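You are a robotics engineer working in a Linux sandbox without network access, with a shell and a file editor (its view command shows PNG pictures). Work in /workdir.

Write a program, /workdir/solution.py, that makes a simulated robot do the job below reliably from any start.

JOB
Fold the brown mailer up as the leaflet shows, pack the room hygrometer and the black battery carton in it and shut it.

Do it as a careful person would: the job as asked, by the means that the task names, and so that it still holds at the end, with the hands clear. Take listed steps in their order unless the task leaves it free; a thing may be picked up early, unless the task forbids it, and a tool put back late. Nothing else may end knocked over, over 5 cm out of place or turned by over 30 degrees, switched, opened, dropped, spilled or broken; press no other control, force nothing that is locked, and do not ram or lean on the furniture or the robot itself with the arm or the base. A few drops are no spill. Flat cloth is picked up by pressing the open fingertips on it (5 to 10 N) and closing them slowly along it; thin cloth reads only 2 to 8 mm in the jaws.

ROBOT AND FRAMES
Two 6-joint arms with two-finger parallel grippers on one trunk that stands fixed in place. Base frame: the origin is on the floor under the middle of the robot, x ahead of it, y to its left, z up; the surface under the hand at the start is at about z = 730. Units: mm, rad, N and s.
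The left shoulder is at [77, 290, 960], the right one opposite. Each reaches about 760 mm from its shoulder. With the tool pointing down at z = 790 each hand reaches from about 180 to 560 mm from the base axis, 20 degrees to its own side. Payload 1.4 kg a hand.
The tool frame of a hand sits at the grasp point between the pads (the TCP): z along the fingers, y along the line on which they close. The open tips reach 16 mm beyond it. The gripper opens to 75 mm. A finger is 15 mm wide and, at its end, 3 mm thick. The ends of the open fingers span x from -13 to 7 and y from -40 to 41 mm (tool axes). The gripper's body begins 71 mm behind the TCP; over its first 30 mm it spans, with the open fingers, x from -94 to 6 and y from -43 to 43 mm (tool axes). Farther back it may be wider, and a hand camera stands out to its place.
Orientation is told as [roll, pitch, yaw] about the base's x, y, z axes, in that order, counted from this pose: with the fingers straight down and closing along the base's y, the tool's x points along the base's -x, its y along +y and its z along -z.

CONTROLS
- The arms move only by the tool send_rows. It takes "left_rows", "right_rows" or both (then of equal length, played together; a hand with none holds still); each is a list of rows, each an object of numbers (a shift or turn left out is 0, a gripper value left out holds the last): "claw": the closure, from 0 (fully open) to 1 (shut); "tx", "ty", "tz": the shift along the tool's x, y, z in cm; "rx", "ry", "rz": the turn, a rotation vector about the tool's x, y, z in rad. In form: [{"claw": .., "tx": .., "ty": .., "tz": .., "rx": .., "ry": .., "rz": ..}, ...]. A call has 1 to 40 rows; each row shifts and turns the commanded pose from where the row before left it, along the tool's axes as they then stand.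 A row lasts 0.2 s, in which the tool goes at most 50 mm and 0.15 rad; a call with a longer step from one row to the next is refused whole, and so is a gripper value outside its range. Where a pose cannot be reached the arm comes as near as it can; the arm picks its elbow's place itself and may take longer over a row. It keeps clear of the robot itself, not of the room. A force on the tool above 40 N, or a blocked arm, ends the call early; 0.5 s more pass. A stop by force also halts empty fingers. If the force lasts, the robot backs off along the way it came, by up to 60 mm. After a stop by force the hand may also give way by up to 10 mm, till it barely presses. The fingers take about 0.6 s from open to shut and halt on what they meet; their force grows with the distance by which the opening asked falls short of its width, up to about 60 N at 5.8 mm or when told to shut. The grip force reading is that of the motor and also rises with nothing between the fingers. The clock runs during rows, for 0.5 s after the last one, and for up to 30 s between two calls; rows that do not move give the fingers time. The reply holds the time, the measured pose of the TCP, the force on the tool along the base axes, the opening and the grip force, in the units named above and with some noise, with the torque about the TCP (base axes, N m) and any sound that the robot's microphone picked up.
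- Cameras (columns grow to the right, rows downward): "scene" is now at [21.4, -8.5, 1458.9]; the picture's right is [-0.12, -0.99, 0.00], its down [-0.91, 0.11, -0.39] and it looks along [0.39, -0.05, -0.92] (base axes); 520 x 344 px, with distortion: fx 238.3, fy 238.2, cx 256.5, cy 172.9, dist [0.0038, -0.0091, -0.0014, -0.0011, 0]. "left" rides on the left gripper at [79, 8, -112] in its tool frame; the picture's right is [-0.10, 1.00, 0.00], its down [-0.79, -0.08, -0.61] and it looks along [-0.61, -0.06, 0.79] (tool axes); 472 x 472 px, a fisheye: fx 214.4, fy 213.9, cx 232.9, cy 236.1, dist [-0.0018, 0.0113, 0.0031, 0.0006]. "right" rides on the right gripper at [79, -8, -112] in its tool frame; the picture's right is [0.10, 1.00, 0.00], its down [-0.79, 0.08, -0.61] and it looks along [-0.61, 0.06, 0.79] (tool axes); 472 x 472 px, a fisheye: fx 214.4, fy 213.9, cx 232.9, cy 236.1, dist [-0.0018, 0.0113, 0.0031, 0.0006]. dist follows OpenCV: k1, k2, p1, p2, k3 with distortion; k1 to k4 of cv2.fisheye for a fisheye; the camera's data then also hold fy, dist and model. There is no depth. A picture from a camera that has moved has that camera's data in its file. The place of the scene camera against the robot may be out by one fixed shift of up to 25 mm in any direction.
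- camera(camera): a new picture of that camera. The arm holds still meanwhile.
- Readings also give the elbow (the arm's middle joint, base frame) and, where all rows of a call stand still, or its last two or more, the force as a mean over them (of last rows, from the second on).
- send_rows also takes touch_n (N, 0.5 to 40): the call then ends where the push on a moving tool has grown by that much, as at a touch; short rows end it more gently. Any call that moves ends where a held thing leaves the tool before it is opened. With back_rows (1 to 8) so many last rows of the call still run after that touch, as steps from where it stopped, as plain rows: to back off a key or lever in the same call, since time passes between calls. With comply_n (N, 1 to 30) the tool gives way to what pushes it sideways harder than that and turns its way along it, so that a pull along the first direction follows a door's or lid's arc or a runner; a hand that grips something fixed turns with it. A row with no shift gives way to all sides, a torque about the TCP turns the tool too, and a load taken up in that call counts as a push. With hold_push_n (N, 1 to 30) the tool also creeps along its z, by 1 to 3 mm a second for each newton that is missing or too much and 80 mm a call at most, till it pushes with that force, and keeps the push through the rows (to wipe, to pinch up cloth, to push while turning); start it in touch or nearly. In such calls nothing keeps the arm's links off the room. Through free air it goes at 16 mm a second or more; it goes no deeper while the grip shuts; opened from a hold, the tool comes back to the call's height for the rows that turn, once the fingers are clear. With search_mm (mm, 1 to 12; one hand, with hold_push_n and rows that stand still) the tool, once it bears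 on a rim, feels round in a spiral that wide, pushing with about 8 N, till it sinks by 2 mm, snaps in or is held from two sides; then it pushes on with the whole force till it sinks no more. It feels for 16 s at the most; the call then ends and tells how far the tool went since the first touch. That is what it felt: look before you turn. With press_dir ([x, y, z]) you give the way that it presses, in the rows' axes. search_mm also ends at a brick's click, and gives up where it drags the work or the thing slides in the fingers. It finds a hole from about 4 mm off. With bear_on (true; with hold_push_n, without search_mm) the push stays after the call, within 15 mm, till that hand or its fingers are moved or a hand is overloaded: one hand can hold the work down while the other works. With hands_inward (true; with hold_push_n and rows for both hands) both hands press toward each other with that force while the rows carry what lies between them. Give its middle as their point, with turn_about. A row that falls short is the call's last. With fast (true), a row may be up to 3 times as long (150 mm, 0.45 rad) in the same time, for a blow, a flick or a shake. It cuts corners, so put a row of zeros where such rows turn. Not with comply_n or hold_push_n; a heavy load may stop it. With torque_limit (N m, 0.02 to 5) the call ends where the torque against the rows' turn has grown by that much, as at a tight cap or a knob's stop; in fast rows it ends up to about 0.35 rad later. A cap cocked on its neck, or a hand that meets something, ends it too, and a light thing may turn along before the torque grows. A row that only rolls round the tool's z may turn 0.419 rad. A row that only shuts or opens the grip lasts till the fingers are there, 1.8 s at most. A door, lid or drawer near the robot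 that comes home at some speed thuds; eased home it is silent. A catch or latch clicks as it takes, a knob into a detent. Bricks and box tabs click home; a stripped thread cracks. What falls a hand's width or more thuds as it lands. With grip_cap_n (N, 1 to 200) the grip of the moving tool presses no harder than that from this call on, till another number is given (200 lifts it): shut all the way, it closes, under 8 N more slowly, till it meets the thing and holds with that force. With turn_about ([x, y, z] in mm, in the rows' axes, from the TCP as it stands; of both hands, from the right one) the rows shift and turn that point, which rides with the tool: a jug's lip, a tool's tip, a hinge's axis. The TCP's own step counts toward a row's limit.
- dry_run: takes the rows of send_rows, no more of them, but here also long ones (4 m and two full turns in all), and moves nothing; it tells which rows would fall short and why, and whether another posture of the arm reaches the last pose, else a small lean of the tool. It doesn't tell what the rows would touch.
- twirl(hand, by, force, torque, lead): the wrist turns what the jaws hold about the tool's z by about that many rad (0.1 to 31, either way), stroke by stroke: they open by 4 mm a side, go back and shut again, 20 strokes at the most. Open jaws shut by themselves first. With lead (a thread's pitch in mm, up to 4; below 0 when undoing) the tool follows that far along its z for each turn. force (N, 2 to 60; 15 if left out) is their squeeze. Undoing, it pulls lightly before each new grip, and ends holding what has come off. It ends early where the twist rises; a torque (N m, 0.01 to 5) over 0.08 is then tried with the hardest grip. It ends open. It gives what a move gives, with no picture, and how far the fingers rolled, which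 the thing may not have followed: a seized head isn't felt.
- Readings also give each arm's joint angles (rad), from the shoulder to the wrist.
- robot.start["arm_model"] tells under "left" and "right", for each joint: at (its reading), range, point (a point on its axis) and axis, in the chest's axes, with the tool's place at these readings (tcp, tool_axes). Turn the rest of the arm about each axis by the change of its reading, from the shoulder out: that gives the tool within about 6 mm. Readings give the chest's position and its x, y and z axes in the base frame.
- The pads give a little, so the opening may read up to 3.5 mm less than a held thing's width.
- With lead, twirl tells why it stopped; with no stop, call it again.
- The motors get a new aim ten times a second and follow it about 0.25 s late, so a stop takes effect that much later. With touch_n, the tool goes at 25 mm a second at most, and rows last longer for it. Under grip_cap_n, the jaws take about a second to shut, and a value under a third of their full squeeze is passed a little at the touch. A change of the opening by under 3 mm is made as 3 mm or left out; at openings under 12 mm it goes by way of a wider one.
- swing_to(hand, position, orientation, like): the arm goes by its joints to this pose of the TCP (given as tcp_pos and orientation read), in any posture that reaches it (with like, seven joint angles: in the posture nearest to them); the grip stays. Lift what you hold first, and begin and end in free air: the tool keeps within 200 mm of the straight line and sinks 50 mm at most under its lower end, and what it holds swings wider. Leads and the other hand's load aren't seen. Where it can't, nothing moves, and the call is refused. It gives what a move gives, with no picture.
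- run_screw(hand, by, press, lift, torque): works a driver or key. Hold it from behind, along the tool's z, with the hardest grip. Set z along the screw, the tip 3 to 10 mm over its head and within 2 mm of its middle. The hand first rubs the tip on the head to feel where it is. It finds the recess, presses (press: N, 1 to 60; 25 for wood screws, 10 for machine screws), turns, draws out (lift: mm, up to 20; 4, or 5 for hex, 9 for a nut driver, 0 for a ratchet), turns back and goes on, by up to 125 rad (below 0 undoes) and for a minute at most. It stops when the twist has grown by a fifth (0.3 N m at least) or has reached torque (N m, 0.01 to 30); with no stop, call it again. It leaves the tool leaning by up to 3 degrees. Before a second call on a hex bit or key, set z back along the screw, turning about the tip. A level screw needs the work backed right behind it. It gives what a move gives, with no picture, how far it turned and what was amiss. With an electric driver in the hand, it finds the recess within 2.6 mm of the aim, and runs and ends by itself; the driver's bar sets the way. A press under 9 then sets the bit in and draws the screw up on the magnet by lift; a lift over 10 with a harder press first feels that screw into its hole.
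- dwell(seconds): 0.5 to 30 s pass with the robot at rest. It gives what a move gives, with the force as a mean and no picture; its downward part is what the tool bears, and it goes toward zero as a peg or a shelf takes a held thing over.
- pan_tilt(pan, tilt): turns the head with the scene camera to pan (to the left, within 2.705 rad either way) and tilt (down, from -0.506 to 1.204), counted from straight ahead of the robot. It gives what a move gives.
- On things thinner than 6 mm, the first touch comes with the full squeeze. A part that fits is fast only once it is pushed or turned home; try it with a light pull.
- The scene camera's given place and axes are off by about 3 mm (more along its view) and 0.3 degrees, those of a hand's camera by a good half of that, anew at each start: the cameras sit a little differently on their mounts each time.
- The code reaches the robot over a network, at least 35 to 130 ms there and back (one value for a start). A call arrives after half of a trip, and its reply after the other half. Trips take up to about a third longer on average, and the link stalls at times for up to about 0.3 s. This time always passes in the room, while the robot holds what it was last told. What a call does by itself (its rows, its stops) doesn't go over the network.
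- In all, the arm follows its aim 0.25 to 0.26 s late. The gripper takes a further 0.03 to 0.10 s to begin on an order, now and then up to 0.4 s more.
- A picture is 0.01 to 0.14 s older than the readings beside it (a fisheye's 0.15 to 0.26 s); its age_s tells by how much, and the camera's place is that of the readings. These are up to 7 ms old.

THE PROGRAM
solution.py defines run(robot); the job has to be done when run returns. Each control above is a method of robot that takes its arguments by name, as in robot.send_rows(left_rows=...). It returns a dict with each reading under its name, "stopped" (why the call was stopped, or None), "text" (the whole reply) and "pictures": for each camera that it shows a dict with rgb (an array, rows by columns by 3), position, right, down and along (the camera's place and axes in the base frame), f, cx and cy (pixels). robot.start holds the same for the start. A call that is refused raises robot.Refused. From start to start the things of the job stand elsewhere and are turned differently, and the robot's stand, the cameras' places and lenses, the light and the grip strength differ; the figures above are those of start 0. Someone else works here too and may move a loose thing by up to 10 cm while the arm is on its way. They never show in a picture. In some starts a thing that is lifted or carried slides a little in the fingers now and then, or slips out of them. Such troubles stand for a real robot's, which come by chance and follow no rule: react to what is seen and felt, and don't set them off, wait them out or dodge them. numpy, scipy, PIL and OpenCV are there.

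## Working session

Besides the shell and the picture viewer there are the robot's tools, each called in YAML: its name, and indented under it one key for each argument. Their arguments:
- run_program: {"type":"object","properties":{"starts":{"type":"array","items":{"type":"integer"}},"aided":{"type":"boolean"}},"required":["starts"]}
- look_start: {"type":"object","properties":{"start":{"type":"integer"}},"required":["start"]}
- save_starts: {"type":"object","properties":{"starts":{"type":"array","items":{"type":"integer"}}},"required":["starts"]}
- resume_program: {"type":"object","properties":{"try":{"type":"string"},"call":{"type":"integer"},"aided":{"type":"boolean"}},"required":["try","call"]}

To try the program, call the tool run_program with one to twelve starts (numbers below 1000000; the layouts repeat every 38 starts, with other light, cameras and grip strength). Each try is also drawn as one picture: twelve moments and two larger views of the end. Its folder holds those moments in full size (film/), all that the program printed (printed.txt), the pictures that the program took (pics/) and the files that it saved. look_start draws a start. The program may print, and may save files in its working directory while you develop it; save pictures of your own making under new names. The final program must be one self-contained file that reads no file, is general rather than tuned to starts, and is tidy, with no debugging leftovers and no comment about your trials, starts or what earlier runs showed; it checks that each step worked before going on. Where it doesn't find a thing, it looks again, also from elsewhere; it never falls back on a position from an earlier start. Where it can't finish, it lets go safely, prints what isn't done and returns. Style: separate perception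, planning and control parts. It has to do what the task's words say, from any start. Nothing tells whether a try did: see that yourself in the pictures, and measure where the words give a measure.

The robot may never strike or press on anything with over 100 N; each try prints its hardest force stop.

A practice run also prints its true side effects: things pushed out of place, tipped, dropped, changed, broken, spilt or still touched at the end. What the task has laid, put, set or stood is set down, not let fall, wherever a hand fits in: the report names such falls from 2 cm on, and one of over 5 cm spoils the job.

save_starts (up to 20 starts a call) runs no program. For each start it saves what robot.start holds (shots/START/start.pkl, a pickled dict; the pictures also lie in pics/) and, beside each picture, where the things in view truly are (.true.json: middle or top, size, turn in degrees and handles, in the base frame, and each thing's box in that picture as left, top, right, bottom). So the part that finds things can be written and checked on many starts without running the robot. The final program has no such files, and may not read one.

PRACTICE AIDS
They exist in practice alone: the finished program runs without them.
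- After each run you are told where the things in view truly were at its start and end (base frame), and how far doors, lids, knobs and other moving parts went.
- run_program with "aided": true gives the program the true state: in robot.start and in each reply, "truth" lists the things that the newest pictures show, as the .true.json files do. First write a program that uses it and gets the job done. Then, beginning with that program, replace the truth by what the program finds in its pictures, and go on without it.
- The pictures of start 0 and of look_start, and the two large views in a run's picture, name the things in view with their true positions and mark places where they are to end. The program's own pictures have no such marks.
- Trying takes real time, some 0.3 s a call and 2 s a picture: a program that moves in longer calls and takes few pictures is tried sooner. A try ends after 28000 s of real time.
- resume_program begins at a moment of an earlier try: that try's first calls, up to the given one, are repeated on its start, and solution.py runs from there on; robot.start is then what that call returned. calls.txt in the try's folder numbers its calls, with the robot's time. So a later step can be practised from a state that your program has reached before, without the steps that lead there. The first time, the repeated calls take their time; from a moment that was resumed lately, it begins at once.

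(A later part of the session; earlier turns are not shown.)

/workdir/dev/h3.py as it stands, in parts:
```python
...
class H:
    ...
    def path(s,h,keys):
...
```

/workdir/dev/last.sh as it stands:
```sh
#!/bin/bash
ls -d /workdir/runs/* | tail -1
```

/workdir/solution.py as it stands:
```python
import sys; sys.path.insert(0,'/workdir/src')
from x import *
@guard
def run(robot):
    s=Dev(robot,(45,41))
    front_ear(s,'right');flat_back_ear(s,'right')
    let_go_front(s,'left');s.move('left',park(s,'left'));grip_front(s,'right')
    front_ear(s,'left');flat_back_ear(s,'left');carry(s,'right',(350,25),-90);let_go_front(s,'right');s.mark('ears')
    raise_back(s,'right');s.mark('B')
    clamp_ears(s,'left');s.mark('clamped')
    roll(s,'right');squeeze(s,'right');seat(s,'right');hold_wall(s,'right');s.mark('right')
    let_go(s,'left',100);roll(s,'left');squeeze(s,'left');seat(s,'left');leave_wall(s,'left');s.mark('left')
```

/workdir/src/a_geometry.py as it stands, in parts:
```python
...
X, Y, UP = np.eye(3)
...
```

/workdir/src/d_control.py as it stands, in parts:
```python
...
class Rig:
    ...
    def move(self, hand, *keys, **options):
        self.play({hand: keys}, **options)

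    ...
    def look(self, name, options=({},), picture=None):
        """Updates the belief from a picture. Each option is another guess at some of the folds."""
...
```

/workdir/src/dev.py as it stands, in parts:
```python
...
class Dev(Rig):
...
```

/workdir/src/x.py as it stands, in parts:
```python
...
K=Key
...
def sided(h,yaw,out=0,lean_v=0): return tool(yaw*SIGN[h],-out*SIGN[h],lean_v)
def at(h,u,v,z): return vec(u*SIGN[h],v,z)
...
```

```bash
cd /workdir; cat src/d_control.py; echo ------; cat src/dev.py
```

```text
from b_fit import *

# ============================================================================================
# Control: keyframes in the box frame, played on soft joints
# ============================================================================================

JOINT_STIFFNESS = vec(78, 75, 75, 15, 13, 10)
JOINT_PLAY = vec(0.004, 0.020, 0.015, 0.012, 0.011, 0.009)
OPEN = 75.0
TIP = vec(1, 0, 16)
NO_FORCE = np.zeros(3)


class Trouble(Exception):
    """A step did not go as planned."""


class Key:
    """A keyframe: the tool's point `tip` at p with these axes, pushing with `force`, the jaws at `gap`.
    What is left out stays. The way there is straight, or by the joints with swing."""

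    def __init__(self, p=None, axes=None, force=None, gap=None, tip=None, rows=None, pace=20, swing=False):
        self.p, self.axes, self.force, self.gap, self.tip = p, axes, force, gap, tip
        self.rows, self.pace, self.swing = rows, pace, swing


class Arm:
    """What one arm has been told. Its command leads the wanted joint angles by the bend that the
    wanted force causes and by the friction's dead band."""

    def __init__(self, hand, reply):
        self.hand, self.gap, self.tip = hand, OPEN, TIP
        self.restart(*read_pose(reply, hand))

    def restart(self, p, axes):
        self.command = p, axes
        self.q = self.wanted = self.loaded = solve_joints(self.hand, p, axes)
        self.drift, self.bias, self.force = np.zeros(6), np.zeros(6), NO_FORCE

    def lead(self, q, force, tip):
        p, axes, points, joints = chain(self.hand, q)
        loaded = q + self.bias + np.cross(joints, p + axes @ tip - points) @ force / 1000 / JOINT_STIFFNESS
        self.drift = np.clip(self.drift + (loaded - self.loaded) / 0.002, -1, 1)
        self.wanted, self.loaded, self.force, self.tip = q, loaded, force, tip
        return chain(self.hand, loaded + self.drift * JOINT_PLAY)[:2]

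    def rows_needed(self, p, axes):
        return max(norm(p - self.command[0]) / 49, norm(rotvec_of(self.command[1].T @ axes)) / 0.147)

    def rows_to(self, p, axes, gap, count):
        start, start_axes = self.command
        spin, rows = rotvec_of(start_axes.T @ axes) / count, []
        for k in range(count):
            shift = (start_axes @ turn(spin * k)).T @ (p - start) / count / 10
            rows.append(dict(zip(("tx", "ty", "tz", "rx", "ry", "rz", "claw"), map(float, [*shift, *spin, np.clip(1 - gap / OPEN, 0, 1)]))))
        self.command, self.gap = (p, axes), gap
        return rows


class Rig:
    """The robot, with what is believed about it and about the box."""

    def __init__(self, robot):
        self.robot, self.reply, self.belief = robot, robot.start, Belief()
        self.arms = {hand: Arm(hand, robot.start) for hand in SIDE}

    def in_box(self, hand, q, tip):
        p, axes = self.belief.true_pose(hand, q)
        return self.belief.axes.T @ (p + axes @ tip - self.belief.origin), self.belief.axes.T @ axes

    def where(self, hand, tip=None):
        arm = self.arms[hand]
        return self.in_box(hand, arm.q, arm.tip if tip is None else tip)

    def aim(self, hand, tip=None):
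        arm = self.arms[hand]
        return self.in_box(hand, arm.wanted, arm.tip if tip is None else tip)

    def gap(self, hand):
        return self.reply[hand + "_finger_gap"]

    def torque(self, hand):
        return self.belief.axes.T @ self.reply[hand + "_wrist_torque"]

    def joints(self, hand, p, axes, tip=TIP):
        axes = self.belief.axes @ axes
        return self.belief.joints_for(hand, self.belief.origin + self.belief.axes @ p - axes @ tip, axes,
                                      self.arms[hand].wanted)

    def plan(self, hand, keys):
        """One state of the arm for each row: joints, force, tip and gap."""
        arm, states = self.arms[hand], []
        q, force, tip, gap = arm.wanted, arm.force, arm.tip, arm.gap

        def reach(p, axes):
            joints = self.joints(hand, p, axes, tip)
            if joint_margin(joints) < 0:
                raise Trouble(f"the {hand} hand cannot reach {np.round(p)}")
            return joints

        for key in keys:
            tip = tip if key.tip is None else vec(*key.tip)
            p, axes = self.in_box(hand, q, tip)
            shift = np.zeros(3) if key.p is None else vec(*key.p) - p
            spin = np.zeros(3) if key.axes is None else rotvec_of(axes.T @ key.axes)
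            push = np.zeros(3) if key.force is None else self.belief.axes @ vec(*key.force) - force
            widen = 0 if key.gap is None else key.gap - gap
            stride = reach(p + shift, axes @ turn(spin)) - q
            count = key.rows or int(np.ceil(max(0.1, norm(shift) / (35 if key.swing else key.pace), norm(spin) / 0.12,
                                                norm(push) / 5, np.abs(stride).max() / 0.12)))
            for t in np.arange(1, count + 1) / count:
                joints = q + stride * t if key.swing else reach(p + shift * t, axes @ turn(spin * t))
                states.append((joints, force + push * t, tip, gap + widen * t))
            q, force, gap = q + stride, force + push, gap + widen
        return states

    def play(self, keys, rest=1, carrying=False, **options):
        """Plays keyframes for one or both hands, then rests for some rows. Card that slides in the
        jaws ends a call early; unless something is being carried, the rest is then played on."""
        plans = {hand: self.plan(hand, keys[hand]) for hand in keys}
        for hand in keys:
            if any(key.swing for key in keys[hand]):
                self.arms[hand].bias, self.belief.residue[hand] = np.zeros(6), np.zeros(6)
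        k, length = 0, max(map(len, plans.values())) + rest
        while k < length:
            rows, played = {hand: [] for hand in plans}, []
            while k < length and len(played) < 32:
                states = {hand: plan[min(k, len(plan) - 1)] for hand, plan in plans.items()}
                goals = {hand: self.arms[hand].lead(*states[hand][:3]) for hand in plans}
                count = int(np.ceil(max(0.1, *(self.arms[hand].rows_needed(*goals[hand]) for hand in plans))))
                for hand in plans:
                    rows[hand] += self.arms[hand].rows_to(*goals[hand], states[hand][3], count)
                k += 1
                played += [k] * count
            stop = self.send(rows, options)
            if not stop:
                continue
            for hand, arm in self.arms.items():
                if hand in keys or self.reply["stopped"]:
                    arm.command = read_pose(self.reply, hand)
            if carrying or "left the tool" not in stop:
                for hand in keys:
                    self.arms[hand].restart(*read_pose(self.reply, hand))
                raise Trouble(stop)
            k, options = min(played[int(re.search(r"\d+", stop).group()) - 1], length - 1), {}
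            plans = {hand: plans.get(hand) or self.plan(hand, [Key()]) for hand in SIDE}

    def send(self, rows, options):
        """Returns why the rows were cut short, if they were."""
        self.read(self.robot.send_rows(**{hand + "_rows": rows[hand] for hand in rows}, **options))
        return self.reply["stopped"] or ("a pose was out of reach" if "out of reach" in self.reply["text"] else None)

    def read(self, reply):
        self.reply = reply
        for hand, arm in self.arms.items():
            q = solve_joints(hand, *read_pose(reply, hand))
            arm.q = arm.wanted if q is None else q

    def move(self, hand, *keys, **options):
        self.play({hand: keys}, **options)

    def trim(self, hand, *keys, **options):
        """Moves on from rest in free air, making up for what the arm now lags."""
        arm = self.arms[hand]
        arm.bias = arm.bias + 0.8 * np.clip(arm.wanted - arm.q, -0.02, 0.02)
        self.move(hand, *(keys or [Key()]), **options)

    def view(self, name, picture=None):
        picture = picture or self.robot.camera(camera=name)["pictures"][name]
        if name not in SIDE:
            return View(picture)
        tcp, axes = read_pose(self.reply, name)
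        mount = self.belief.mount
        if mount[name] is None and self.gap(name) > OPEN - 0.6:
            mount[name] = mount_offset(picture, tcp, axes)
        return View(picture, tcp, 0.0 if mount[name] is None else axes @ mount[name])

    def look(self, name, options=({},), picture=None):
        """Updates the belief from a picture. Each option is another guess at some of the folds."""
        view = self.view(name, picture)
        q = self.arms[name].q if name in SIDE else None
        noise = 0.3 if q is None else 1 + norm(self.arms[name].force) / 10
        rows, covariance = self.belief.prior(name, q, noise)
        fits = []
        for option in options:
            guess = rows @ self.belief.mean
            guess[[9 + FOLDS.index(fold) for fold in option]] = list(option.values())
            fits.append((Fit(view, guess, covariance), option))
        fit, option = max(fits, key=lambda pair: pair[0].score())
        if fit.quality > 0.33:
            self.belief.mean[[self.belief.FOLD[FOLDS.index(fold)] for fold in option]] = list(option.values())
            self.belief.take(name, q, fit, noise)
        return fit

------
"""development hooks: logging against the truth, marks, offline check"""
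import os,sys,glob,pickle,traceback,linecache
from d_control import *
import d_control
sys.path.insert(0,'/workdir/dev');import coll
OFF=bool(os.environ.get('OFF'))
np.set_printoptions(precision=1,suppress=True,linewidth=200)
SHORT={'front wall':'F','back wall':'B','lid':'L','tuck flap':'T'}
for a,b in (('left','l'),('right','r')):
    SHORT.update({a+' front ear':b+'fe',a+' back ear':b+'be',a+' outer wall':b+'o',a+' wall top':b+'t',a+' inner wall':b+'i',a+' lid wing':b+'w'})
KNOWN='time_s,left_tcp_pos,left_orientation,left_force,left_mean force,left_wrist_torque,left_finger_gap,left_finger_force,left_joint angles,left_elbow,chest position,chest axes'.split(',')+['head pan, tilt']
def f3(v): return ','.join(f'{x:.0f}' for x in v).replace('-0,','0,')
def say(*a): print(*a) if OFF else print(*a,file=open('log.txt','a'))
def site():
    fr=[f for f in traceback.extract_stack() if os.path.basename(f.filename) in('e_steps.py','solution.py','x.py')]
    return f'{fr[-1].name[:9]}:{fr[-1].lineno}' if fr else ''
def draw(view,x,scale=2):
    folds=folds_of(x);ev=Evidence(view,x,folds,2);cam=view.placed(x);R,t=panel_frames(folds)
    im=cv2.resize(view.rgb[...,::-1],None,fx=scale,fy=scale,interpolation=cv2.INTER_CUBIC)
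    for i,f,rr in zip(ev.strokes,ev.flat,ev.likeness):
        uv=(cam.project(np.array([f-STROKE_HALF[i]*.4,f+STROKE_HALF[i]*.4])@R[STROKE_PANEL[i]].T+t[STROKE_PANEL[i]])+.5)*scale-.5;v=rr[3:6].max()
        cv2.line(im,*(tuple(np.round(a*16).astype(int)) for a in uv),(255,0,0) if v==UNSEEN else (0,200,0) if v>.4 else (0,0,255),1,cv2.LINE_AA,4)
    return im
def hand_points(gap):
    P=[];L=[]
    for z in (-71,-86,-101,-130,-160):
        for a in np.arange(16)*np.pi/8:
            c,n=np.cos(a),np.sin(a);m=max(abs(c),abs(n))**(.6 if z>-110 else 0);P.append((-44+(50 if z>-110 else 38)*c/m,(43 if z>-110 else 38)*n/m,z));L.append('body')
    for x in np.linspace(-85,0,5):
        for y in (-25,0,25): P.append((x,y,-71));L.append('body')
    for t in np.linspace(0,1,7): P.append((-10+t*95,0,-150+t*30));L.append('cam')
    for d in np.array(np.meshgrid(*[(-13,13)]*3)).reshape(3,-1).T: P.append(vec(88,0,-120)+d);L.append('cam')
    for z in (-20,-32,-45,-58):
        for x in np.linspace(6,max(-5+(z-16)*1.0,-85),5):
            for sg in(-1,1):
                for th in (0,min(3+.23*(16-z),44-gap/2) ): P.append((x,sg*(gap/2+th),z));L.append('fin')
    return np.array(P,float),np.array(L)
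OUT={n:np.array(PANELS[n][1],np.float32) for n in NAMES}
def clearance(p,R,gap,folds,skip=()):
    P,L=hand_points(gap);W=p+P@R.T;T,S=panel_frames(folds);best=(W[:,2].min(),L[W[:,2].argmin()],'table')
    for k,n in enumerate(NAMES):
        loc=(W-S[k])@T[k]
        for i in np.flatnonzero(np.abs(loc[:,2])<12):
            if n in skip and L[i]=='fin': continue
            d=np.hypot(max(0,-cv2.pointPolygonTest(OUT[n],(float(loc[i,0]),float(loc[i,1])),True)),loc[i,2])-1.4
            if d<best[0]: best=(d,L[i],n)
    return best
class Dev(Rig):
    cheat=False;skip=()
    def __init__(s,robot,src=None):
        if src:
            s.__dict__.update(pickle.load(open(glob.glob(f'/workdir/runs/{src[0]:03d}_*')[0]+f'/state{src[1]}.pkl','rb')));s.robot=robot;s.pics=[];return
        Rig.__init__(s,robot);s.n=0;s.pics=[];s.ang={};s.things={};s.shown={};s.tb=None;s.truth(robot.start)
    def seed(s):
        s.belief.mean[:3]=*s.tb['centre'][:2],rad(s.tb['yaw']);s.belief.disturb(3,1)
        if not OFF:
            for c in('left','right','scene'): s.look(c,picture=s.robot.start['pictures'][c])
    def mark(s,tag=''):
        if OFF: return
        d={k:v for k,v in s.__dict__.items() if k not in('robot','pics')};d['reply']={k:v for k,v in s.reply.items() if k!='pictures'}
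        pickle.dump(d,open(f'state{s.n}.pkl','wb'));say('== mark',s.n,tag)
    def truth(s,r):
        for t in r.get('truth') or []:
            s.things[t['name']]=t
            if t['name']=='brown mailer': s.tb=t
            elif 'now' in t and t['name'].startswith('brown'): s.ang[SHORT[t['name'][13:]]]=t['now']
        for e,w in (('fe','F'),('be','B')):
            got=[t for t in r.get('truth') or [] if 'now' in t]
            names={SHORT.get(t['name'][13:]):t for t in got}
            for k in ('l'+e,'r'+e):
                if w not in names and k in names and abs(names[k]['now']-90)<12 and 'axis' in names[k]: s.ang[w]=round(deg(np.arctan2(abs(names[k]['axis'][2]),np.hypot(*names[k]['axis'][:2]))),1)
    def state(s):
        if not s.tb: return ''
        b=s.belief.axes.T@(np.array(s.tb['centre'])-s.belief.origin);new={k:round(v) for k,v in s.ang.items()}
        o=f" box{b[0]:.0f},{b[1]:.0f},{b[2]:.0f},y{s.tb['yaw']-deg(s.belief.mean[2]):.0f}"+(f",t{s.tb['tilt']} " if s.tb['tilt'] else ' ')+' '.join(f'{k}={v}' for k,v in sorted(new.items()) if v!=s.shown.get(k,0));s.shown=new;return o
    def play(s,keys,**kw):
        s.clear=vec(999,999,999);s.pan=(99,'','');lead=Arm.lead
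        def spy(arm,*a):
            o=lead(arm,*a);qc={h:A.loaded+A.drift*JOINT_PLAY for h,A in s.arms.items()}
            s.clear=np.minimum(s.clear,[coll.dbody(arm.hand,qc[arm.hand]),coll.darm(qc['left'],qc['right']),100*joint_margin(qc[arm.hand])])
            if OFF: s.pan=min(s.pan,clearance(*s.in_box(arm.hand,a[0],np.zeros(3)),arm.gap,s.belief.folds,s.skip))
            return o
        Arm.lead=spy
        try: Rig.play(s,keys,**kw)
        finally: Arm.lead=lead
    def send(s,rows,options):
        if OFF:
            for A in s.arms.values(): A.q=A.wanted
            if min(s.clear*vec(1,1,2))<float(os.environ.get('CL',15)): say(site(),'clear',f3(s.clear),*(f3(s.where(h)[0]) for h in rows))
            if s.pan[0]<float(os.environ.get('PC',6)): say(site(),'PANEL',round(s.pan[0]),*s.pan[1:],*(f3(s.where(h)[0]) for h in rows))
            return
        s.n+=1;s.hands=list(rows);s.at=site();return Rig.send(s,rows,options)
    def read(s,r):
        Rig.read(s,r);s.truth(r);o=f'{s.n} {s.at}'
        note=[l[:70] for l in r['text'].split('\n') if not (l.split(':')[0].replace('right','left') in KNOWN or 'joints allow' in l or 'stops so far' in l)]
        for h in s.hands:
            (p,R),(p1,R1)=s.where(h),s.aim(h);a=deg(rotvec_of(R@R1.T))
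            o+=f" {h[0]} {f3(p)} e{f3(p-p1)}"+(f" r{f3(a)}" if norm(a)>2 else '')+f" F{f3(s.belief.axes.T@r[h+'_force'])} g{r[h+'_finger_gap']:.0f}"+(f"/{r[h+'_finger_force']:.0f}" if r[h+'_finger_force']>2 else '')
        say(o+s.state(),f'CLEAR {f3(s.clear)}' if min(s.clear)<8 else '',note or '')
    def view(s,name,picture=None):
        if picture is None:
            r=s.robot.camera(camera=name);s.n+=1;s.truth(r);picture=r['pictures'][name]
        s.v=Rig.view(s,name,picture)
        pickle.dump(dict(name=name,pic=picture,reply={k:v for k,v in s.reply.items() if k!='pictures'},belief=s.belief,arms=s.arms,ang=s.ang,tb=s.tb,things=s.things),open(f'pic{s.n:03d}{name[0]}.pkl','wb'));return s.v
    def look(s,name,options=({},),picture=None):
        if OFF: return None
        sd=np.sqrt(np.diag(s.belief.covariance))[s.belief.FOLD];fit=Rig.look(s,name,options,picture);f=s.belief.folds
        say(f"{s.n} LOOK {name[0]} q{fit.quality:.2f} c{fit.cost:.0f} n{len(fit.found)}"+(f" tip {f3(s.where(name)[0])}" if name in SIDE else '')+s.state(),*(f'{k}~{f[k]:.0f}({s.ang.get(k,0):.0f})' for k,d in zip(FOLDS,sd) if d>2.5 or abs(f[k]-s.ang.get(k,f[k]))>2.5))
        cv2.imwrite(f'fit{s.n:03d}{name[0]}.png',draw(s.v,fit.x))
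        if s.cheat:
            for k,v in s.ang.items(): s.belief.expect(1,**{k:v})
        return fit
class Fake:
    def __init__(s,c=(400,0),yaw=-90):
        s.start=pickle.load(open('/workdir/shots/0/start.pkl','rb'));s.start['truth']=[dict(name='brown mailer',centre=[*c,731],yaw=yaw,tilt=0)]
def guard(f):
    def run(robot):
        try: f(robot)
        except Exception as e: say('EXC',repr(e)[:200],[f'{f.name}:{f.lineno}' for f in traceback.extract_tb(e.__traceback__)[1:]])
    return run
```

resume_program:
  try: "045_start24"
  call: 41
  aided: true

```text
start 24: the program ran to its end; ended at 256 s after 89 calls; force stops 1, the hardest at 40 N; side effects: pk box is still touched; pk box left front ear is still touched; pk box left back ear is still touched; pk box right side is still touched; pk box right inner is still touched; pk box flap is still touched; picture: runs/059_start24/film.png
truly, at the start (base frame, mm): brown mailer middle [359.0, 28.0, 731.0], turned -87.0 degrees; room hygrometer middle [452.0, 359.0, 740.0], turned 58.0 degrees; brown mailer inside top [363.0, 28.0, 733.0], turned -87.0 degrees; black battery carton middle [382.0, -278.0, 738.0], turned 76.0 degrees; brown mailer left wall top middle [348.0, 202.0, 731.0], turned to 0.0 degrees (shut 90.0, open 0.0); brown mailer left outer wall middle [351.0, 167.0, 731.0], turned to 0.0 degrees (shut 90.0, open 0.0); brown mailer left inner wall middle [346.0, 236.0, 731.0], turned to 0.0 degrees (shut 90.0, open 0.0); brown mailer left front ear middle [254.0, 156.0, 731.0], turned to -0.0 degrees (shut 90.0, open 0.0); brown mailer left back ear middle [447.0, 168.0, 731.0], turned to 0.0 degrees (shut 90.0, open 0.0); brown mailer right front ear middle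 [270.0, -113.0, 731.0], turned to -0.0 degrees (shut 90.0, open 0.0); brown mailer right wall top middle [369.0, -147.0, 731.0], turned to 0.0 degrees (shut 90.0, open 0.0); brown mailer right outer wall middle [367.0, -112.0, 731.0], turned to 0.0 degrees (shut 90.0, open 0.0); brown mailer right inner wall middle [371.0, -181.0, 731.0], turned to 0.0 degrees (shut 90.0, open 0.0); brown mailer right back ear middle [463.0, -101.0, 731.0], turned to 0.0 degrees (shut 90.0, open 0.0); brown mailer front wall middle [261.0, 22.0, 731.0], turned to 0.0 degrees (shut 90.0, open 0.0); brown mailer back wall middle [457.0, 34.0, 731.0], turned to -0.0 degrees (shut 90.0, open 0.0)
truly, at the end (base frame, mm): brown mailer middle [372.0, 25.0, 732.0], turned -80.0 degrees; room hygrometer middle [452.0, 359.0, 740.0], turned 58.0 degrees; brown mailer inside top [376.0, 26.0, 733.0], turned -80.0 degrees; black battery carton middle [382.0, -278.0, 738.0], turned 76.0 degrees; brown mailer right outer wall middle [390.0, -81.0, 763.0], turned to 90.0 degrees (shut 90.0, open 0.0); brown mailer right inner wall middle [389.0, -75.0, 766.0], turned to 109.1 degrees (shut 90.0, open 0.0); brown mailer right front ear middle [354.0, -84.0, 761.0], turned to 89.6 degrees (shut 90.0, open 0.0); brown mailer left front ear middle [319.0, 123.0, 761.0], turned to 89.1 degrees (shut 90.0, open 0.0); brown mailer left outer wall middle [348.0, 163.0, 732.0], turned to 0.6 degrees (shut 90.0, open 0.0); brown mailer left back ear middle [390.0, 135.0, 762.0], turned to 89.3 degrees (shut 90.0, open 0.0); brown mailer right wall top middle [389.0, -78.0, 796.0], turned to 70.9 degrees (shut 90.0, open 0.0); brown mailer right back ear middle [425.0, -72.0, 762.0], turned to 89.6 degrees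 (shut 90.0, open 0.0); brown mailer left wall top middle [343.0, 198.0, 732.0], turned to 0.9 degrees (shut 90.0, open 0.0); brown mailer left inner wall middle [337.0, 232.0, 734.0], turned to 1.0 degrees (shut 90.0, open 0.0); brown mailer front wall middle [307.0, 14.0, 763.0], turned to 91.2 degrees (shut 90.0, open 0.0); brown mailer back wall middle [437.0, 37.0, 763.0], turned to 90.2 degrees (shut 90.0, open 0.0)
truly, parts that move: brown mailer left wall top turns from 90 (shut) to 0 (open) degrees: 0 at the start, 0 to 4.2 on the way, 0.9 at the end; brown mailer left outer wall turns from 90 (shut) to 0 (open) degrees: 0 at the start, 0 to 4.7 on the way, 0.6 at the end; brown mailer left inner wall turns from 90 (shut) to 0 (open) degrees: 0 at the start, 0 to 2.2 on the way, 1 at the end; brown mailer left front ear turns from 90 (shut) to 0 (open) degrees: -0 at the start, -2.9 to 172 on the way, 89.1 at the end; brown mailer left back ear turns from 90 (shut) to 0 (open) degrees: 0 at the start, 0 to 171.8 on the way, 89.3 at the end; brown mailer right front ear turns from 90 (shut) to 0 (open) degrees: -0 at the start, -2.8 to 172 on the way, 89.6 at the end; brown mailer right wall top turns from 90 (shut) to 0 (open) degrees: 0 at the start, 0 to 72.5 on the way, 70.9 at the end; brown mailer right outer wall turns from 90 (shut) to 0 (open) degrees: 0 at the start, 0 to 90.4 on the way, 90 at the end
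```

```bash
cd /workdir; cat $(sh dev/last.sh)/log.txt | cut -c1-170 | tail -100
```

```text
42 front_ear:83 r 148,-88,108 e2,-2,-3 F1,0,1 g75 box-3,-7,2,y-0 F=91  
43 LOOK r q0.58 c1 n116 tip 157,-78,107 box4,-0,2,y1  F~91(91)
44 front_ear:84 r 148,-91,20 e2,-5,-3 F0,0,2 g0/44 box4,-0,2,y1   
45 sweep:78 r 62,-50,24 e0,2,0 F-1,3,0 g0/44 box3,-1,2,y1 rfe=172 CLEAR 51,3,58 
46 sweep:79 r 129,-31,20 e1,-3,-3 F0,3,-2 g0/44 box3,-2,2,y1 rfe=91  
47 front_ear:86 r 143,-28,104 e-1,0,1 F0,-1,-2 g75 box3,-2,2,y1   
48 LOOK r q0.56 c3 n123 tip 139,-25,104 box0,-0,2,y1  rfe~90(91)
49 flat_back:92 r 211,92,42 e5,1,-3 F-1,-4,1 g75 box0,-0,2,y1   
50 LOOK r q0.58 c6 n127 tip 212,95,41 box1,2,2,y1 
51 flat_back:93 r 192,88,9 e-3,-4,-2 F0,1,1 g0/40 box1,2,2,y1   
52 flat_back:94 l -84,-64,27 e-13,-7,-8 r-1,4,1 F0,3,0 g2/58 box-7,4,25,y2,t9 lbe=2 li=2 lo=2 lt=4  
53 flat_back:95 r 139,87,10 e-4,-5,-1 F1,4,-2 g0/40 box-7,4,25,y2,t9   
54 flat_back:95 l -76,-64,14 e-10,-7,-14 r-1,2,0 F-1,-1,1 g2/58 box-0,5,2,y1 li=1 lo=1 lt=1 rbe=32  
55 flat_back:99 r 64,82,8 e-3,-9,-6 F0,1,3 g0/40 box-0,5,2,y2 rbe=166  
56 flat_back:100 r 130,88,101 e-5,-2,1 F0,1,-2 g75 box-0,5,2,y2 lbe=1 rbe=86  
57 LOOK r q0.54 c5 n134 tip 129,84,102 box-0,3,2,y2  rbe~86(86)
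58 let_go_fr:120 l -63,-66,101 e2,2,3 F0,-1,-2 g75 box4,10,2,y2 F=73 lo=0  
59 LOOK l q0.61 c6 n108 tip -67,-73,102 box2,8,2,y2  F~73(73)
60 run:7 l -300,-67,200 e0,0,1 F0,0,-2 g75 box2,8,2,y2   
61 grip_fron:61 r 70,-81,80 e0,-5,0 F-1,2,-0 g59 box2,8,2,y2   
62 grip_fron:61 r 71,-78,25 e1,-2,-3 F0,0,1 g59 box2,8,2,y2   
63 grip_fron:62 r 65,-67,27 e-5,-1,-1 F-2,1,14 g2/58 box1,6,2,y2 F=88  
64 front_ear:83 l -148,-93,107 e-2,-4,-4 F-1,0,2 g75 box1,6,2,y2   
65 LOOK l q0.45 c3 n100 tip -149,-95,107 box1,2,2,y0  F~90(88)
66 front_ear:84 l -147,-91,21 e-2,-4,-2 F0,1,2 g0/44 box1,2,2,y0   
67 sweep:78 l -65,-51,24 e-3,3,0 F0,4,-0 g0/45 box1,2,2,y0 lfe=172  
68 sweep:79 l -130,-30,23 e-1,-1,-1 F1,2,-2 g0/44 box1,2,2,y0 F=89 lfe=91  
69 front_ear:86 l -143,-26,107 e1,3,2 F1,2,-1 g75 box1,2,2,y0   
70 LOOK l q0.48 c2 n102 tip -142,-26,105 box2,3,2,y0  lfe~89(91)
71 flat_back:92 l -209,92,46 e-4,0,-1 F1,-4,1 g75 box2,3,2,y0   
72 LOOK l q0.53 c4 n117 tip -211,88,41 box3,3,2,y1 
73 flat_back:93 l -192,95,13 e3,3,2 F0,-4,1 g0/44 box3,3,2,y1   
74 flat_back:94 r 74,-70,36 e-3,1,2 F-1,0,4 g2/58 box6,2,19,y1,t9 B=1 F=88 ro=9  
75 flat_back:95 l -140,88,8 e3,-4,-3 F-2,3,-2 g0/45 box7,2,19,y1,t9 lbe=2  
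76 flat_back:95 r 68,-72,27 e-3,-1,-1 F3,-2,10 g2/57 box7,3,2,y1 B=0 F=89 lbe=32 ro=1  
77 flat_back:99 l -62,86,8 e4,-5,-7 F0,-2,1 g0/45 box7,3,1,y1 lbe=172  
78 flat_back:100 l -132,89,98 e3,-1,-2 F0,2,-2 g75 box7,3,2,y1 lbe=90  
79 LOOK l q0.43 c2 n92 tip -135,89,99 box6,3,2,y1  lbe~88(90)
80 carry:65 r 72,-86,27 e-4,3,-1 F1,1,13 g2/58 box11,-10,2,y1 F=88  
81 let_go_fr:120 r 67,-78,101 e-4,3,3 F1,1,-1 g74 box5,9,2,y1 F=74  
82 LOOK r q0.61 c1 n112 tip 62,-83,101 box1,3,2,y1  F~73(74)
== mark 82 ears
lean -4
83 grip_back:107 l -102,91,87 e1,0,2 F-3,-5,1 g75 box1,3,2,y1   
84 LOOK l q0.52 c4 n125 tip -100,90,89 box2,2,2,y0 
85 grip_back:108 l -106,92,41 e-1,1,-2 F1,1,1 g10 box2,2,2,y0   
86 shut:58 l -106,92,41 e-1,1,-2 F-1,0,2 g2/58 box-2,2,2,y-1 F=73 lbe=94  
87 grip_back:108 l -106,93,40 e-1,2,-3 F1,2,11 g2/58 box-2,2,2,y-1   
88 turn_back:111 l -105,51,46 e0,1,-1 F2,3,3 g2/58 box-2,1,1,y0 B=50 lbe=93 ro=0  
lean -6
89 grip_back:107 r 108,51,89 e0,0,0 F2,-5,0 g74 box-2,1,1,y0 rw=1  
90 LOOK r q0.63 c4 n113 tip 107,55,90 box-2,3,1,y1  B~49(50) lbe~92(93)
91 grip_back:108 r 106,48,49 e1,-2,2 F3,-4,0 g10 box-2,3,1,y1 rbe=85  
92 shut:58 r 101,49,49 e-4,-1,2 F0,-1,2 g2/58 box0,3,1,y1 rbe=92  
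93 grip_back:108 r 100,50,46 e-5,0,-1 F-1,2,12 g2/58 box0,2,1,y1   
94 let_go:114 l -106,-1,94 e-4,-1,-1 F1,2,-1 g75 box0,2,2,y1 lbe=90  
95 turn_back:111 r 99,21,24 e-6,-3,-1 r-1,3,-1 F0,0,7 g2/58 box0,2,1,y1 B=90  
96 carry:65 r 92,57,22 e-10,-4,-3 r-1,3,0 F0,-2,10 g2/58 box-1,26,1,y9 B=91 rbe=98  
97 raise_bac:118 r 95,18,20 e-9,-6,-4 r-1,3,0 F-1,-4,18 g2/58 box2,-11,2,y9   
98 LOOK l q0.59 c7 n65 tip -109,-8,92 box-0,3,2,y1  B~91(91) rbe~96(98)
== mark 98 B
99 clamp_ear:136 l -104,-33,102 e1,0,-1 F-2,-3,0 g75 box-0,3,1,y1   
100 LOOK l q0.62 c7 n89 tip -101,-29,102 box2,5,1,y1 
101 clamp_ear:137 l -103,4,14 e2,1,0 F-1,-3,2 g3/15 box2,5,1,y1 lfe=90  
102 clamp_ear:137 l -105,4,14 e0,1,-0 F0,0,13 g3/15 box2,5,1,y1   
103 let_go:114 r 102,-17,80 e2,-2,-2 F-1,3,-1 g75 box2,7,1,y2 B=88 F=74 lfe=89 rbe=87 rfe=90  
104 clamp_ear:138 r 89,-76,108 e-1,0,-0 F-1,0,-2 g75 box2,7,1,y2 B=92 lbe=89  
105 LOOK r q0.57 c7 n81 tip 87,-82,108 box2,4,1,y1  rbe~98(87)
106 grip_fron:61 r 78,-80,76 e3,-4,-4 F1,0,1 g60 box2,4,1,y1   
107 grip_fron:61 r 75,-76,27 e0,0,-1 F0,1,2 g60 box2,4,1,y1 lfe=88 rfe=86  
108 grip_fron:62 r 73,-69,26 e-2,-2,-2 F-1,-1,10 g2/58 box-2,2,1,y2 B=91 F=88 lbe=90 lfe=89 lw=-1 rbe=86 ro=1  
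== mark 108 clamp
109 clamp_ear:139 r 73,-66,26 e-2,-2,-2 r1,0,2 F1,-7,9 g2/57 box-2,2,1,y3 F=92 ro=0  
110 clamp_ear:140 l -108,1,5 e-3,-2,-9 F0,1,7 g2/58 box-2,2,1,y3   
111 let_go_fr:120 r 73,-71,101 e-2,3,3 F1,0,-2 g75 box-2,2,1,y2   
112 LOOK r q0.55 c3 n73 tip 76,-71,99 box1,1,1,y1  F~92(92) rfe~90(86) lw~1(-1)
== mark 112 clamped
113 under_cha:144 r 276,-9,48 e2,-1,-3 F-2,-2,-0 g75 box1,-0,1,y1   
114 LOOK r q0.65 c4 n65 tip 272,-11,49 box-1,-1,1,y1 
115 under_cha:145 r 264,-10,10 e-1,-2,-1 F1,-1,2 g0/40 box-1,-1,1,y1   
116 under_cha:146 l -119,-7,7 e-14,-10,-8 r-2,3,0 F0,2,-1 g2/58 box-15,-11,11,y-1,t5 lfe=90 lo=5  
117 under_cha:147 r 213,-10,11 e-2,-2,0 F2,2,-2 g0/40 box-14,-12,12,y-1,t5   
118 under_cha:147 l -113,-2,5 e-10,-5,-8 F-5,-2,4 g2/57 box-10,-7,2,y-2 lbe=91 lfe=91 lo=1 ri=4 ro=8 rt=5  
119 roll:154 l -111,-1,5 e-8,-4,-8 r-1,0,2 F-7,-4,8 g3/58 box-8,-6,2,y-2   
120 roll:156 r 178,-10,95 e-3,-2,2 F3,2,-2 g11 box-2,-5,1,y-1 B=89 rbe=87 rfe=88 ri=8 ro=46 rt=9 rw=0  
121 roll:156 r 80,-16,111 e-3,-8,-2 F3,-1,3 g64 box-2,-5,1,y-1 rbe=90 rfe=90 ri=13 ro=90 rt=18  
122 roll:156 r 55,-16,69 e0,-8,-7 F1,1,4 g75 box-2,-5,1,y-1 ri=21 rt=68  
123 roll:156 r 55,-13,50 e-1,-5,1 F-1,-2,1 g62 box-1,-5,1,y-1 ri=44 rt=69  
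124 roll:156 r 66,-8,33 e-4,0,5 r0,2,-1 F0,0,1 g42 box-0,-4,2,y-1 F=91 ri=70 rt=70  ['stopped in row 7 (right hand): the held thing left the tool; the comma']
125 roll:156 l -105,-1,5 e-2,-3,-8 r-1,-1,2 F-4,-2,7 g2/58 r 67,-9,32 e-3,-1,4 F0,-2,1 g42 box-0,-4,1,y-1   
126 roll:156 r 88,-8,21 e-3,0,4 F3,-3,3 g17 box-1,-4,1,y-1 ri=99 ro=89 rt=72  
127 roll:157 l -108,-4,5 e-5,-7,-8 F3,3,0 g2/58 box-2,-7,1,y-0 lbe=89 lfe=89 ri=98  
== mark 127 rolled
128 squeeze:159 r 101,-9,21 e-3,-1,1 F-4,4,-1 g8/50 box-2,-8,1,y-0 B=90 lbe=90 lfe=90 ri=111 ro=90 rt=69  
129 seat:165 r 98,-12,18 e-3,-3,-3 F-1,1,12 g9/14 box-2,-8,2,y-0 lfe=89  
130 seat:167 r 99,-16,3 e-2,-7,-13 F1,-1,6 g9/10 box-1,-8,2,y-0 lbe=89 ri=109 rt=71  ['stopped in row 6 (right hand): the force on the tool passed its limit ']
EXC Trouble('stopped in row 6 (right hand): the force on the tool passed its limit at 40 N (the readings are from after the stop); the commanded pose is now the measured 
```

View /workdir/runs/059_start24/film.png

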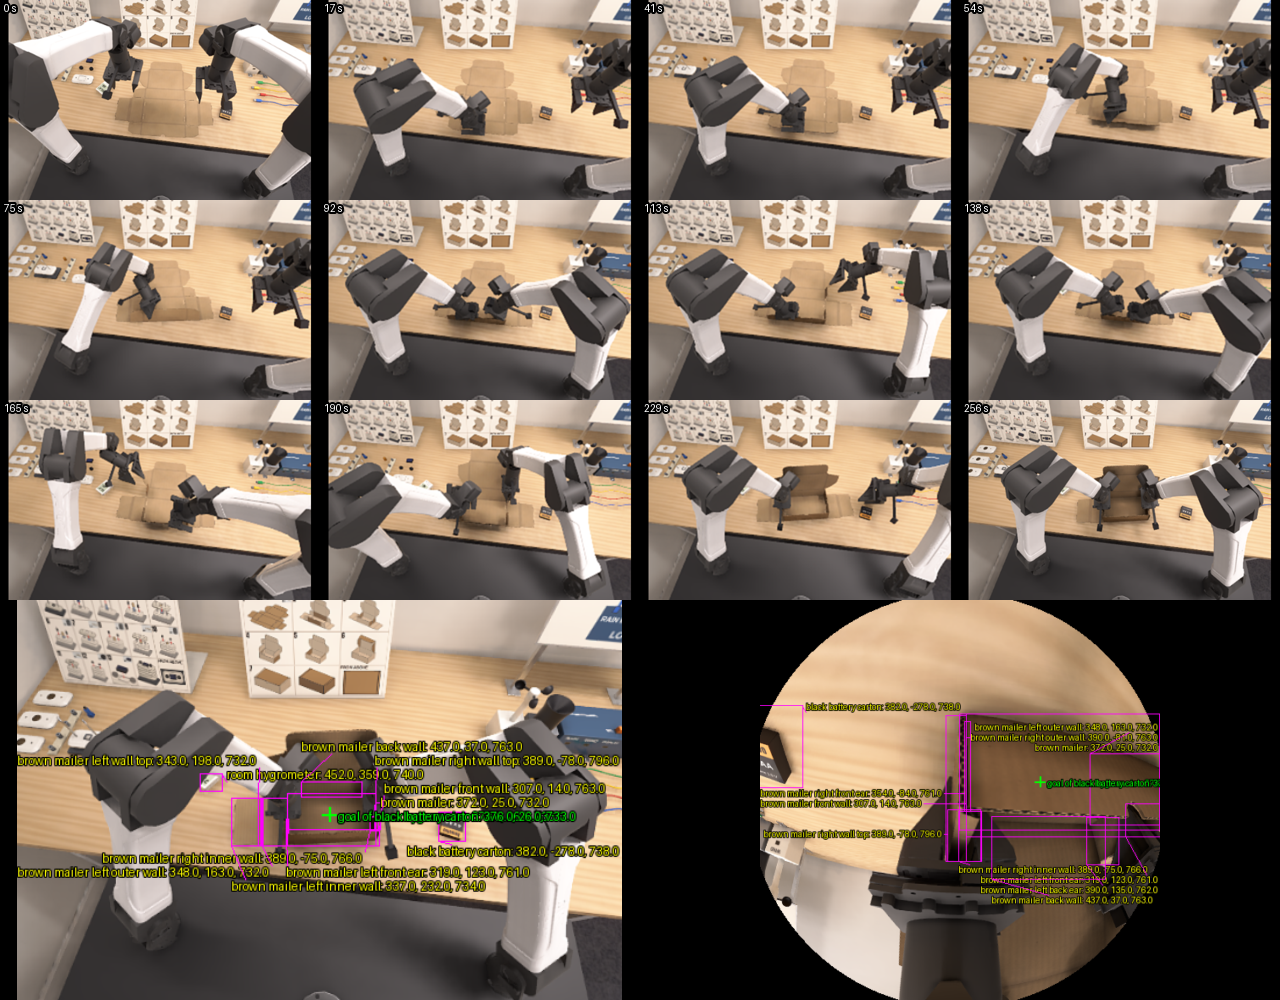

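```bash
cd /workdir; for r in 051 052; do echo $r; cat runs/${r}_*/log.txt | cut -c1-170 | tail -28; done; ls runs/059_start24/ | head -50; sed -n '/^PANELS/,/^NAMES/p' src/a_geometry.py
```

```text
051
61 run:6 r 99,-7,31 e-5,1,7 r-1,2,-0 F1,2,5 g18/47 box0,5,1,y0 ri=73 rt=91  
62 LOOK r q0.59 c1 n60 tip 101,-9,31 box1,4,1,y0  rfe~80(90) ro~91(89) rt~91(91) ri~79(73)
63 run:7 r 101,-10,31 e-5,1,7 r-1,2,-0 F1,1,4 g18/46 box1,4,1,y0 ri=74 rt=90  
64 run:8 r 105,-6,27 e1,2,13 F4,-4,12 g9/58 box1,5,2,y0 F=90 ri=104 ro=90 rt=77  
65 LOOK r q0.57 c1 n59 tip 104,-7,27 box1,5,2,y0  rt~91(77) ri~73(104)
66 run:9 r 104,-4,16 e0,4,1 F2,-1,2 g8/58 box1,5,2,y0 ri=100 rt=81  ['heard: click, click']
67 run:10 r 106,-7,115 e1,1,5 F0,0,-2 g75 box1,5,2,y0 F=91 ri=99  
68 LOOK r q0.57 c3 n90 tip 107,-9,114 box1,4,2,y0  rt~77(81) ri~104(99)
69 run:11 r 105,-9,81 e1,-1,1 F1,0,1 g0/45 box1,4,2,y0   
70 run:12 r 108,-14,64 e4,-6,-2 F-1,1,11 g0/44 box1,4,2,y0 ri=98 rt=82  
71 run:13 r 107,-15,62 e3,-7,-4 r-2,0,0 F-1,1,18 g0/44 box1,4,2,y0 ri=94 rt=85 CLEAR 99,5,94 
72 run:14 r 109,-19,59 e5,-11,-7 r-3,-1,0 F-1,1,26 g0/45 box1,4,2,y0 ri=93 rt=86  
73 run:15 r 104,-6,93 e0,2,3 F0,0,-1 g0/44 box1,4,1,y0  CLEAR 109,6,89 
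052
55 roll:151 r 180,-5,97 e-2,3,4 F1,1,-4 g11 box2,5,2,y0 rfe=87 ri=8 ro=47 rt=9  
56 roll:151 r 83,-12,112 e0,-4,-0 F2,-2,3 g64 box2,4,2,y0 F=91 rfe=90 ri=13 ro=90 rt=18  
57 roll:151 r 59,-14,67 e4,-6,-9 F0,1,4 g75 box1,4,2,y0 ri=12 ro=89 rt=81  
58 roll:151 r 58,-11,49 e2,-3,-0 F0,-1,-0 g62 box1,4,2,y0 ri=15 rt=99  
59 roll:151 r 70,-8,32 e0,0,3 F3,-3,3 g40 box1,4,2,y0 ri=40 ro=90  
60 roll:151 r 88,-7,23 e-4,1,6 r-1,2,-0 F5,-2,3 g22/34 box0,4,2,y1 ri=66 ro=89 rt=95  
== mark 60 rolled
61 seat:155 r 103,-7,24 e-1,1,4 F-2,2,-1 g8/58 box0,4,2,y1 ri=110 ro=90 rt=70  
62 seat:159 r 103,-7,24 e-1,1,4 F-2,3,0 g9/14 box0,4,2,y0   
63 seat:160 r 107,-16,-2 e3,-8,-10 F-1,2,23 g9/12 box1,3,2,y0 ri=98 rt=83 CLEAR 7,43,93 ['heard: click, click']
64 seat:161 r 104,-6,114 e-1,2,4 F0,0,-2 g74 box1,3,1,y0 ri=97  
65 LOOK r q0.57 c1 n103 tip 104,-9,115 box1,2,1,y0  rfe~80(90) ro~89(90) rt~93(83) ri~81(97)
calls.txt
film
film.png
fit043r.png
fit048r.png
fit050r.png
fit057r.png
fit059l.png
fit065l.png
fit070l.png
fit072l.png
fit079l.png
fit082r.png
fit084l.png
fit090r.png
fit098l.png
fit100l.png
fit105r.png
fit112r.png
fit114r.png
log.txt
pic043r.pkl
pic048r.pkl
pic050r.pkl
pic057r.pkl
pic059l.pkl
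pic065l.pkl
pic070l.pkl
pic072l.pkl
pic079l.pkl
pic082r.pkl
pic084l.pkl
pic090r.pkl
pic098l.pkl
pic100l.pkl
pic105r.pkl
pic112r.pkl
pic114r.pkl
pics
printed.txt
solution.py
state108.pkl
state112.pkl
state127.pkl
state82.pkl
state98.pkl
PANELS = die_line()
NAMES = list(PANELS)
```

```bash
cd /workdir; sed -n '/^def die_line/,/^PANELS/p' src/a_geometry.py; cat >> src/x.py <<'E'
def palm(s,h,lv=50,v=22):
    R=sided(h,0,0,lv)
    s.move(h,K(at(h,100,v,32),R,NO_FORCE,24,TIP),rest=2)
    for z in (26,20,14): s.move(h,K(at(h,100,v,z),rows=2),rest=2)
    s.move(h,K(force=-UP*8),rest=2);s.move(h,K(force=-UP*16),rest=2)
E
cat > solution.py <<'E'
import sys; sys.path.insert(0,'/workdir/src')
from x import *
@guard
def run(robot):
    s=Dev(robot,(59,127));s.skip=('ro','rt','ri','rfe','rbe','lfe','lbe')
    palm(s,'right');s.look('right')
    s.move('right',K(at('right',104,22,14),gap=0,rows=5),rest=3,grip_cap_n=12)
    s.move('left',K(gap=20,force=NO_FORCE,rows=2),rest=3)
    s.move('right',K(force=-UP*22),rest=3)
    s.move('right',K(),rest=3,grip_cap_n=200);s.look('right')
E
OFF=1 python3 -c "import solution,dev;solution.run(None)"
```

```text
def die_line():
    """name -> (parent, outline on the flat blank). An outline runs anticlockwise and its panel
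    hangs on the line from its last point to its first. F, B: front and back wall; L: lid; T: tuck
    flap; after l or r: fe, be: ears; o, t, i: outer wall, wall top, inner wall; w: lid wing."""
    panels = {
        "base": (None, [(-108.3, -66.5), (108.3, -66.5), (108.3, 66.5), (-108.3, 66.5)]),
        "F": ("base", [(-104.9, -66.5), (-104.9, -129.6), (-11, -129.6), (0, -119), (11, -129.6),
                       (104.9, -129.6), (104.9, -66.5)]),
        "B": ("base", [(104.9, 66.5), (104.9, 129.4), (-104.9, 129.4), (-104.9, 66.5)]),
        "L": ("B", [(97.1, 129.4), (97.1, 259), (-97.1, 259), (-97.1, 129.4)]),
        "T": ("L", [(93, 259), (93, 294), (87, 309), (72, 315), (-72, 315), (-87, 309), (-93, 294), (-93, 259)]),
    }
    ear = [(104.9, 70), (165, 70), (168, 72), (168, 111), (143, 125), (104.9, 127.5)]
    right = {
        "be": ("B", ear),
        "fe": ("F", [(u, -v) for u, v in ear[::-1]]),
        "o": ("base", [(108.3, -67.8), (171.3, -67.8), (171.3, 67.8), (108.3, 67.8)]),
        "t": ("o", [(171.3, -64), (178.1, -64), (178.1, 64), (171.3, 64)]),
        "i": ("t", [(178.1, -64), (240, -62), (240, 62), (178.1, 64)]),
        "w": ("L", [(97.1, 131.5), (112, 136), (126, 146), (138, 160), (147, 177), (152, 195), (152, 233),
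                    (97.1, 252)]),
    }
    for side, sign in (("r", 1), ("l", -1)):
        for name, (parent, outline) in right.items():
            mirrored = [(sign * u, v) for u, v in outline][::sign]
            panels[side + name] = (parent if parent in panels else side + parent, mirrored)
    return panels


PANELS = die_line()
palm:175 PANEL 1 body rt 100,22,14
palm:176 PANEL 1 body rt 100,22,14
palm:176 PANEL 1 body rt 100,22,14
run:7 PANEL 0 body rt 104,22,14
run:9 PANEL 0 body rt 104,22,14
run:10 PANEL 0 body rt 104,22,14
```

resume_program:
  try: "059_start24"
  call: 127
  aided: true

```text
start 24: the program ran to its end; ended at 261 s after 6 calls; force stops 0; side effects: pk box left front ear is still touched; pk box left back ear is still touched; pk box right side is still touched; pk box right inner is still touched; pk box right roll is still touched; picture: runs/060_start24/film.png
truly, at the start (base frame, mm): brown mailer middle [359.0, 28.0, 731.0], turned -87.0 degrees; room hygrometer middle [452.0, 359.0, 740.0], turned 58.0 degrees; brown mailer inside top [363.0, 28.0, 733.0], turned -87.0 degrees; black battery carton middle [382.0, -278.0, 738.0], turned 76.0 degrees; brown mailer left wall top middle [348.0, 202.0, 731.0], turned to 0.0 degrees (shut 90.0, open 0.0); brown mailer left outer wall middle [351.0, 167.0, 731.0], turned to 0.0 degrees (shut 90.0, open 0.0); brown mailer left inner wall middle [346.0, 236.0, 731.0], turned to 0.0 degrees (shut 90.0, open 0.0); brown mailer left front ear middle [254.0, 156.0, 731.0], turned to -0.0 degrees (shut 90.0, open 0.0); brown mailer left back ear middle [447.0, 168.0, 731.0], turned to 0.0 degrees (shut 90.0, open 0.0); brown mailer right front ear middle [270.0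, -113.0, 731.0], turned to -0.0 degrees (shut 90.0, open 0.0); brown mailer right wall top middle [369.0, -147.0, 731.0], turned to 0.0 degrees (shut 90.0, open 0.0); brown mailer right outer wall middle [367.0, -112.0, 731.0], turned to 0.0 degrees (shut 90.0, open 0.0); brown mailer right inner wall middle [371.0, -181.0, 731.0], turned to 0.0 degrees (shut 90.0, open 0.0); brown mailer right back ear middle [463.0, -101.0, 731.0], turned to 0.0 degrees (shut 90.0, open 0.0); brown mailer front wall middle [261.0, 22.0, 731.0], turned to 0.0 degrees (shut 90.0, open 0.0); brown mailer back wall middle [457.0, 34.0, 731.0], turned to -0.0 degrees (shut 90.0, open 0.0)
truly, at the end (base frame, mm): brown mailer middle [374.0, 26.0, 731.0], turned -79.0 degrees; room hygrometer middle [452.0, 359.0, 740.0], turned 58.0 degrees; brown mailer inside top [378.0, 27.0, 733.0], turned -79.0 degrees; black battery carton middle [382.0, -278.0, 738.0], turned 76.0 degrees; brown mailer right inner wall middle [392.0, -66.0, 766.0], turned to 83.2 degrees (shut 90.0, open 0.0); brown mailer right outer wall middle [395.0, -81.0, 763.0], turned to 88.9 degrees (shut 90.0, open 0.0); brown mailer right back ear middle [430.0, -70.0, 762.0], turned to 89.5 degrees (shut 90.0, open 0.0); brown mailer left front ear middle [320.0, 123.0, 761.0], turned to 89.3 degrees (shut 90.0, open 0.0); brown mailer right wall top middle [394.0, -78.0, 795.0], turned to 81.7 degrees (shut 90.0, open 0.0); brown mailer left outer wall middle [348.0, 164.0, 732.0], turned to 0.6 degrees (shut 90.0, open 0.0); brown mailer left back ear middle [391.0, 136.0, 762.0], turned to 89.7 degrees (shut 90.0, open 0.0); brown mailer right front ear middle [359.0, -84.0, 761.0], turned to 89.6 degrees (shut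 90.0, open 0.0); brown mailer left wall top middle [342.0, 198.0, 732.0], turned to 0.9 degrees (shut 90.0, open 0.0); brown mailer left inner wall middle [336.0, 232.0, 734.0], turned to 1.0 degrees (shut 90.0, open 0.0); brown mailer back wall middle [440.0, 39.0, 763.0], turned to 90.2 degrees (shut 90.0, open 0.0); brown mailer right lid wing middle [463.0, -80.0, 861.0], turned to 0.5 degrees (shut 90.0, open 0.0)
truly, parts that move: brown mailer left wall top turns from 90 (shut) to 0 (open) degrees: 0 at the start, 0 to 4.2 on the way, 0.9 at the end; brown mailer left outer wall turns from 90 (shut) to 0 (open) degrees: 0 at the start, 0 to 4.7 on the way, 0.6 at the end; brown mailer left inner wall turns from 90 (shut) to 0 (open) degrees: 0 at the start, 0 to 2.2 on the way, 1 at the end; brown mailer left front ear turns from 90 (shut) to 0 (open) degrees: -0 at the start, -1.2 to 172 on the way, 89.3 at the end; brown mailer left back ear turns from 90 (shut) to 0 (open) degrees: 0 at the start, 0 to 171.8 on the way, 89.7 at the end; brown mailer right front ear turns from 90 (shut) to 0 (open) degrees: -0 at the start, -1.2 to 172 on the way, 89.6 at the end; brown mailer right wall top turns from 90 (shut) to 0 (open) degrees: 0 at the start, 0 to 81.7 on the way, 81.7 at the end; brown mailer right outer wall turns from 90 (shut) to 0 (open) degrees: 0 at the start, 0 to 90.4 on the way, 88.9 at the end
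```

```bash
cd /workdir; cat $(sh dev/last.sh)/log.txt | cut -c1-170 | tail -100
```

```text
128 palm:174 r 96,10,24 e-4,-12,-8 r-2,1,1 F-1,-1,2 g23 box-1,-6,2,y-0 B=90 F=89 ri=96 rt=68  
129 palm:175 r 96,15,23 e-4,-7,-3 F-1,-2,2 g23 box-2,-6,1,y-0 lbe=90 ri=97  
130 palm:175 r 96,17,20 e-4,-5,0 F0,-2,6 g23 box-2,-6,2,y-0   
131 palm:175 r 95,18,20 e-5,-4,6 F1,-6,9 g23 box-2,-6,2,y1 ri=90 rt=75  
132 palm:176 r 93,16,16 e-7,-6,2 F0,-4,18 g23 box-2,-6,2,y1 ri=89 rt=76  
133 palm:176 r 93,18,19 e-7,-4,5 F1,-3,8 g23 box-2,-6,1,y1 ri=83 rt=82  ['stopped in row 4 (right hand): the arm was blocked; the commanded pose']
EXC Trouble('stopped in row 4 (right hand): the arm was blocked; the commanded pose is now the measured one') ['run:6', 'palm:176', 'move:160', 'play:84', 'play:144']
```

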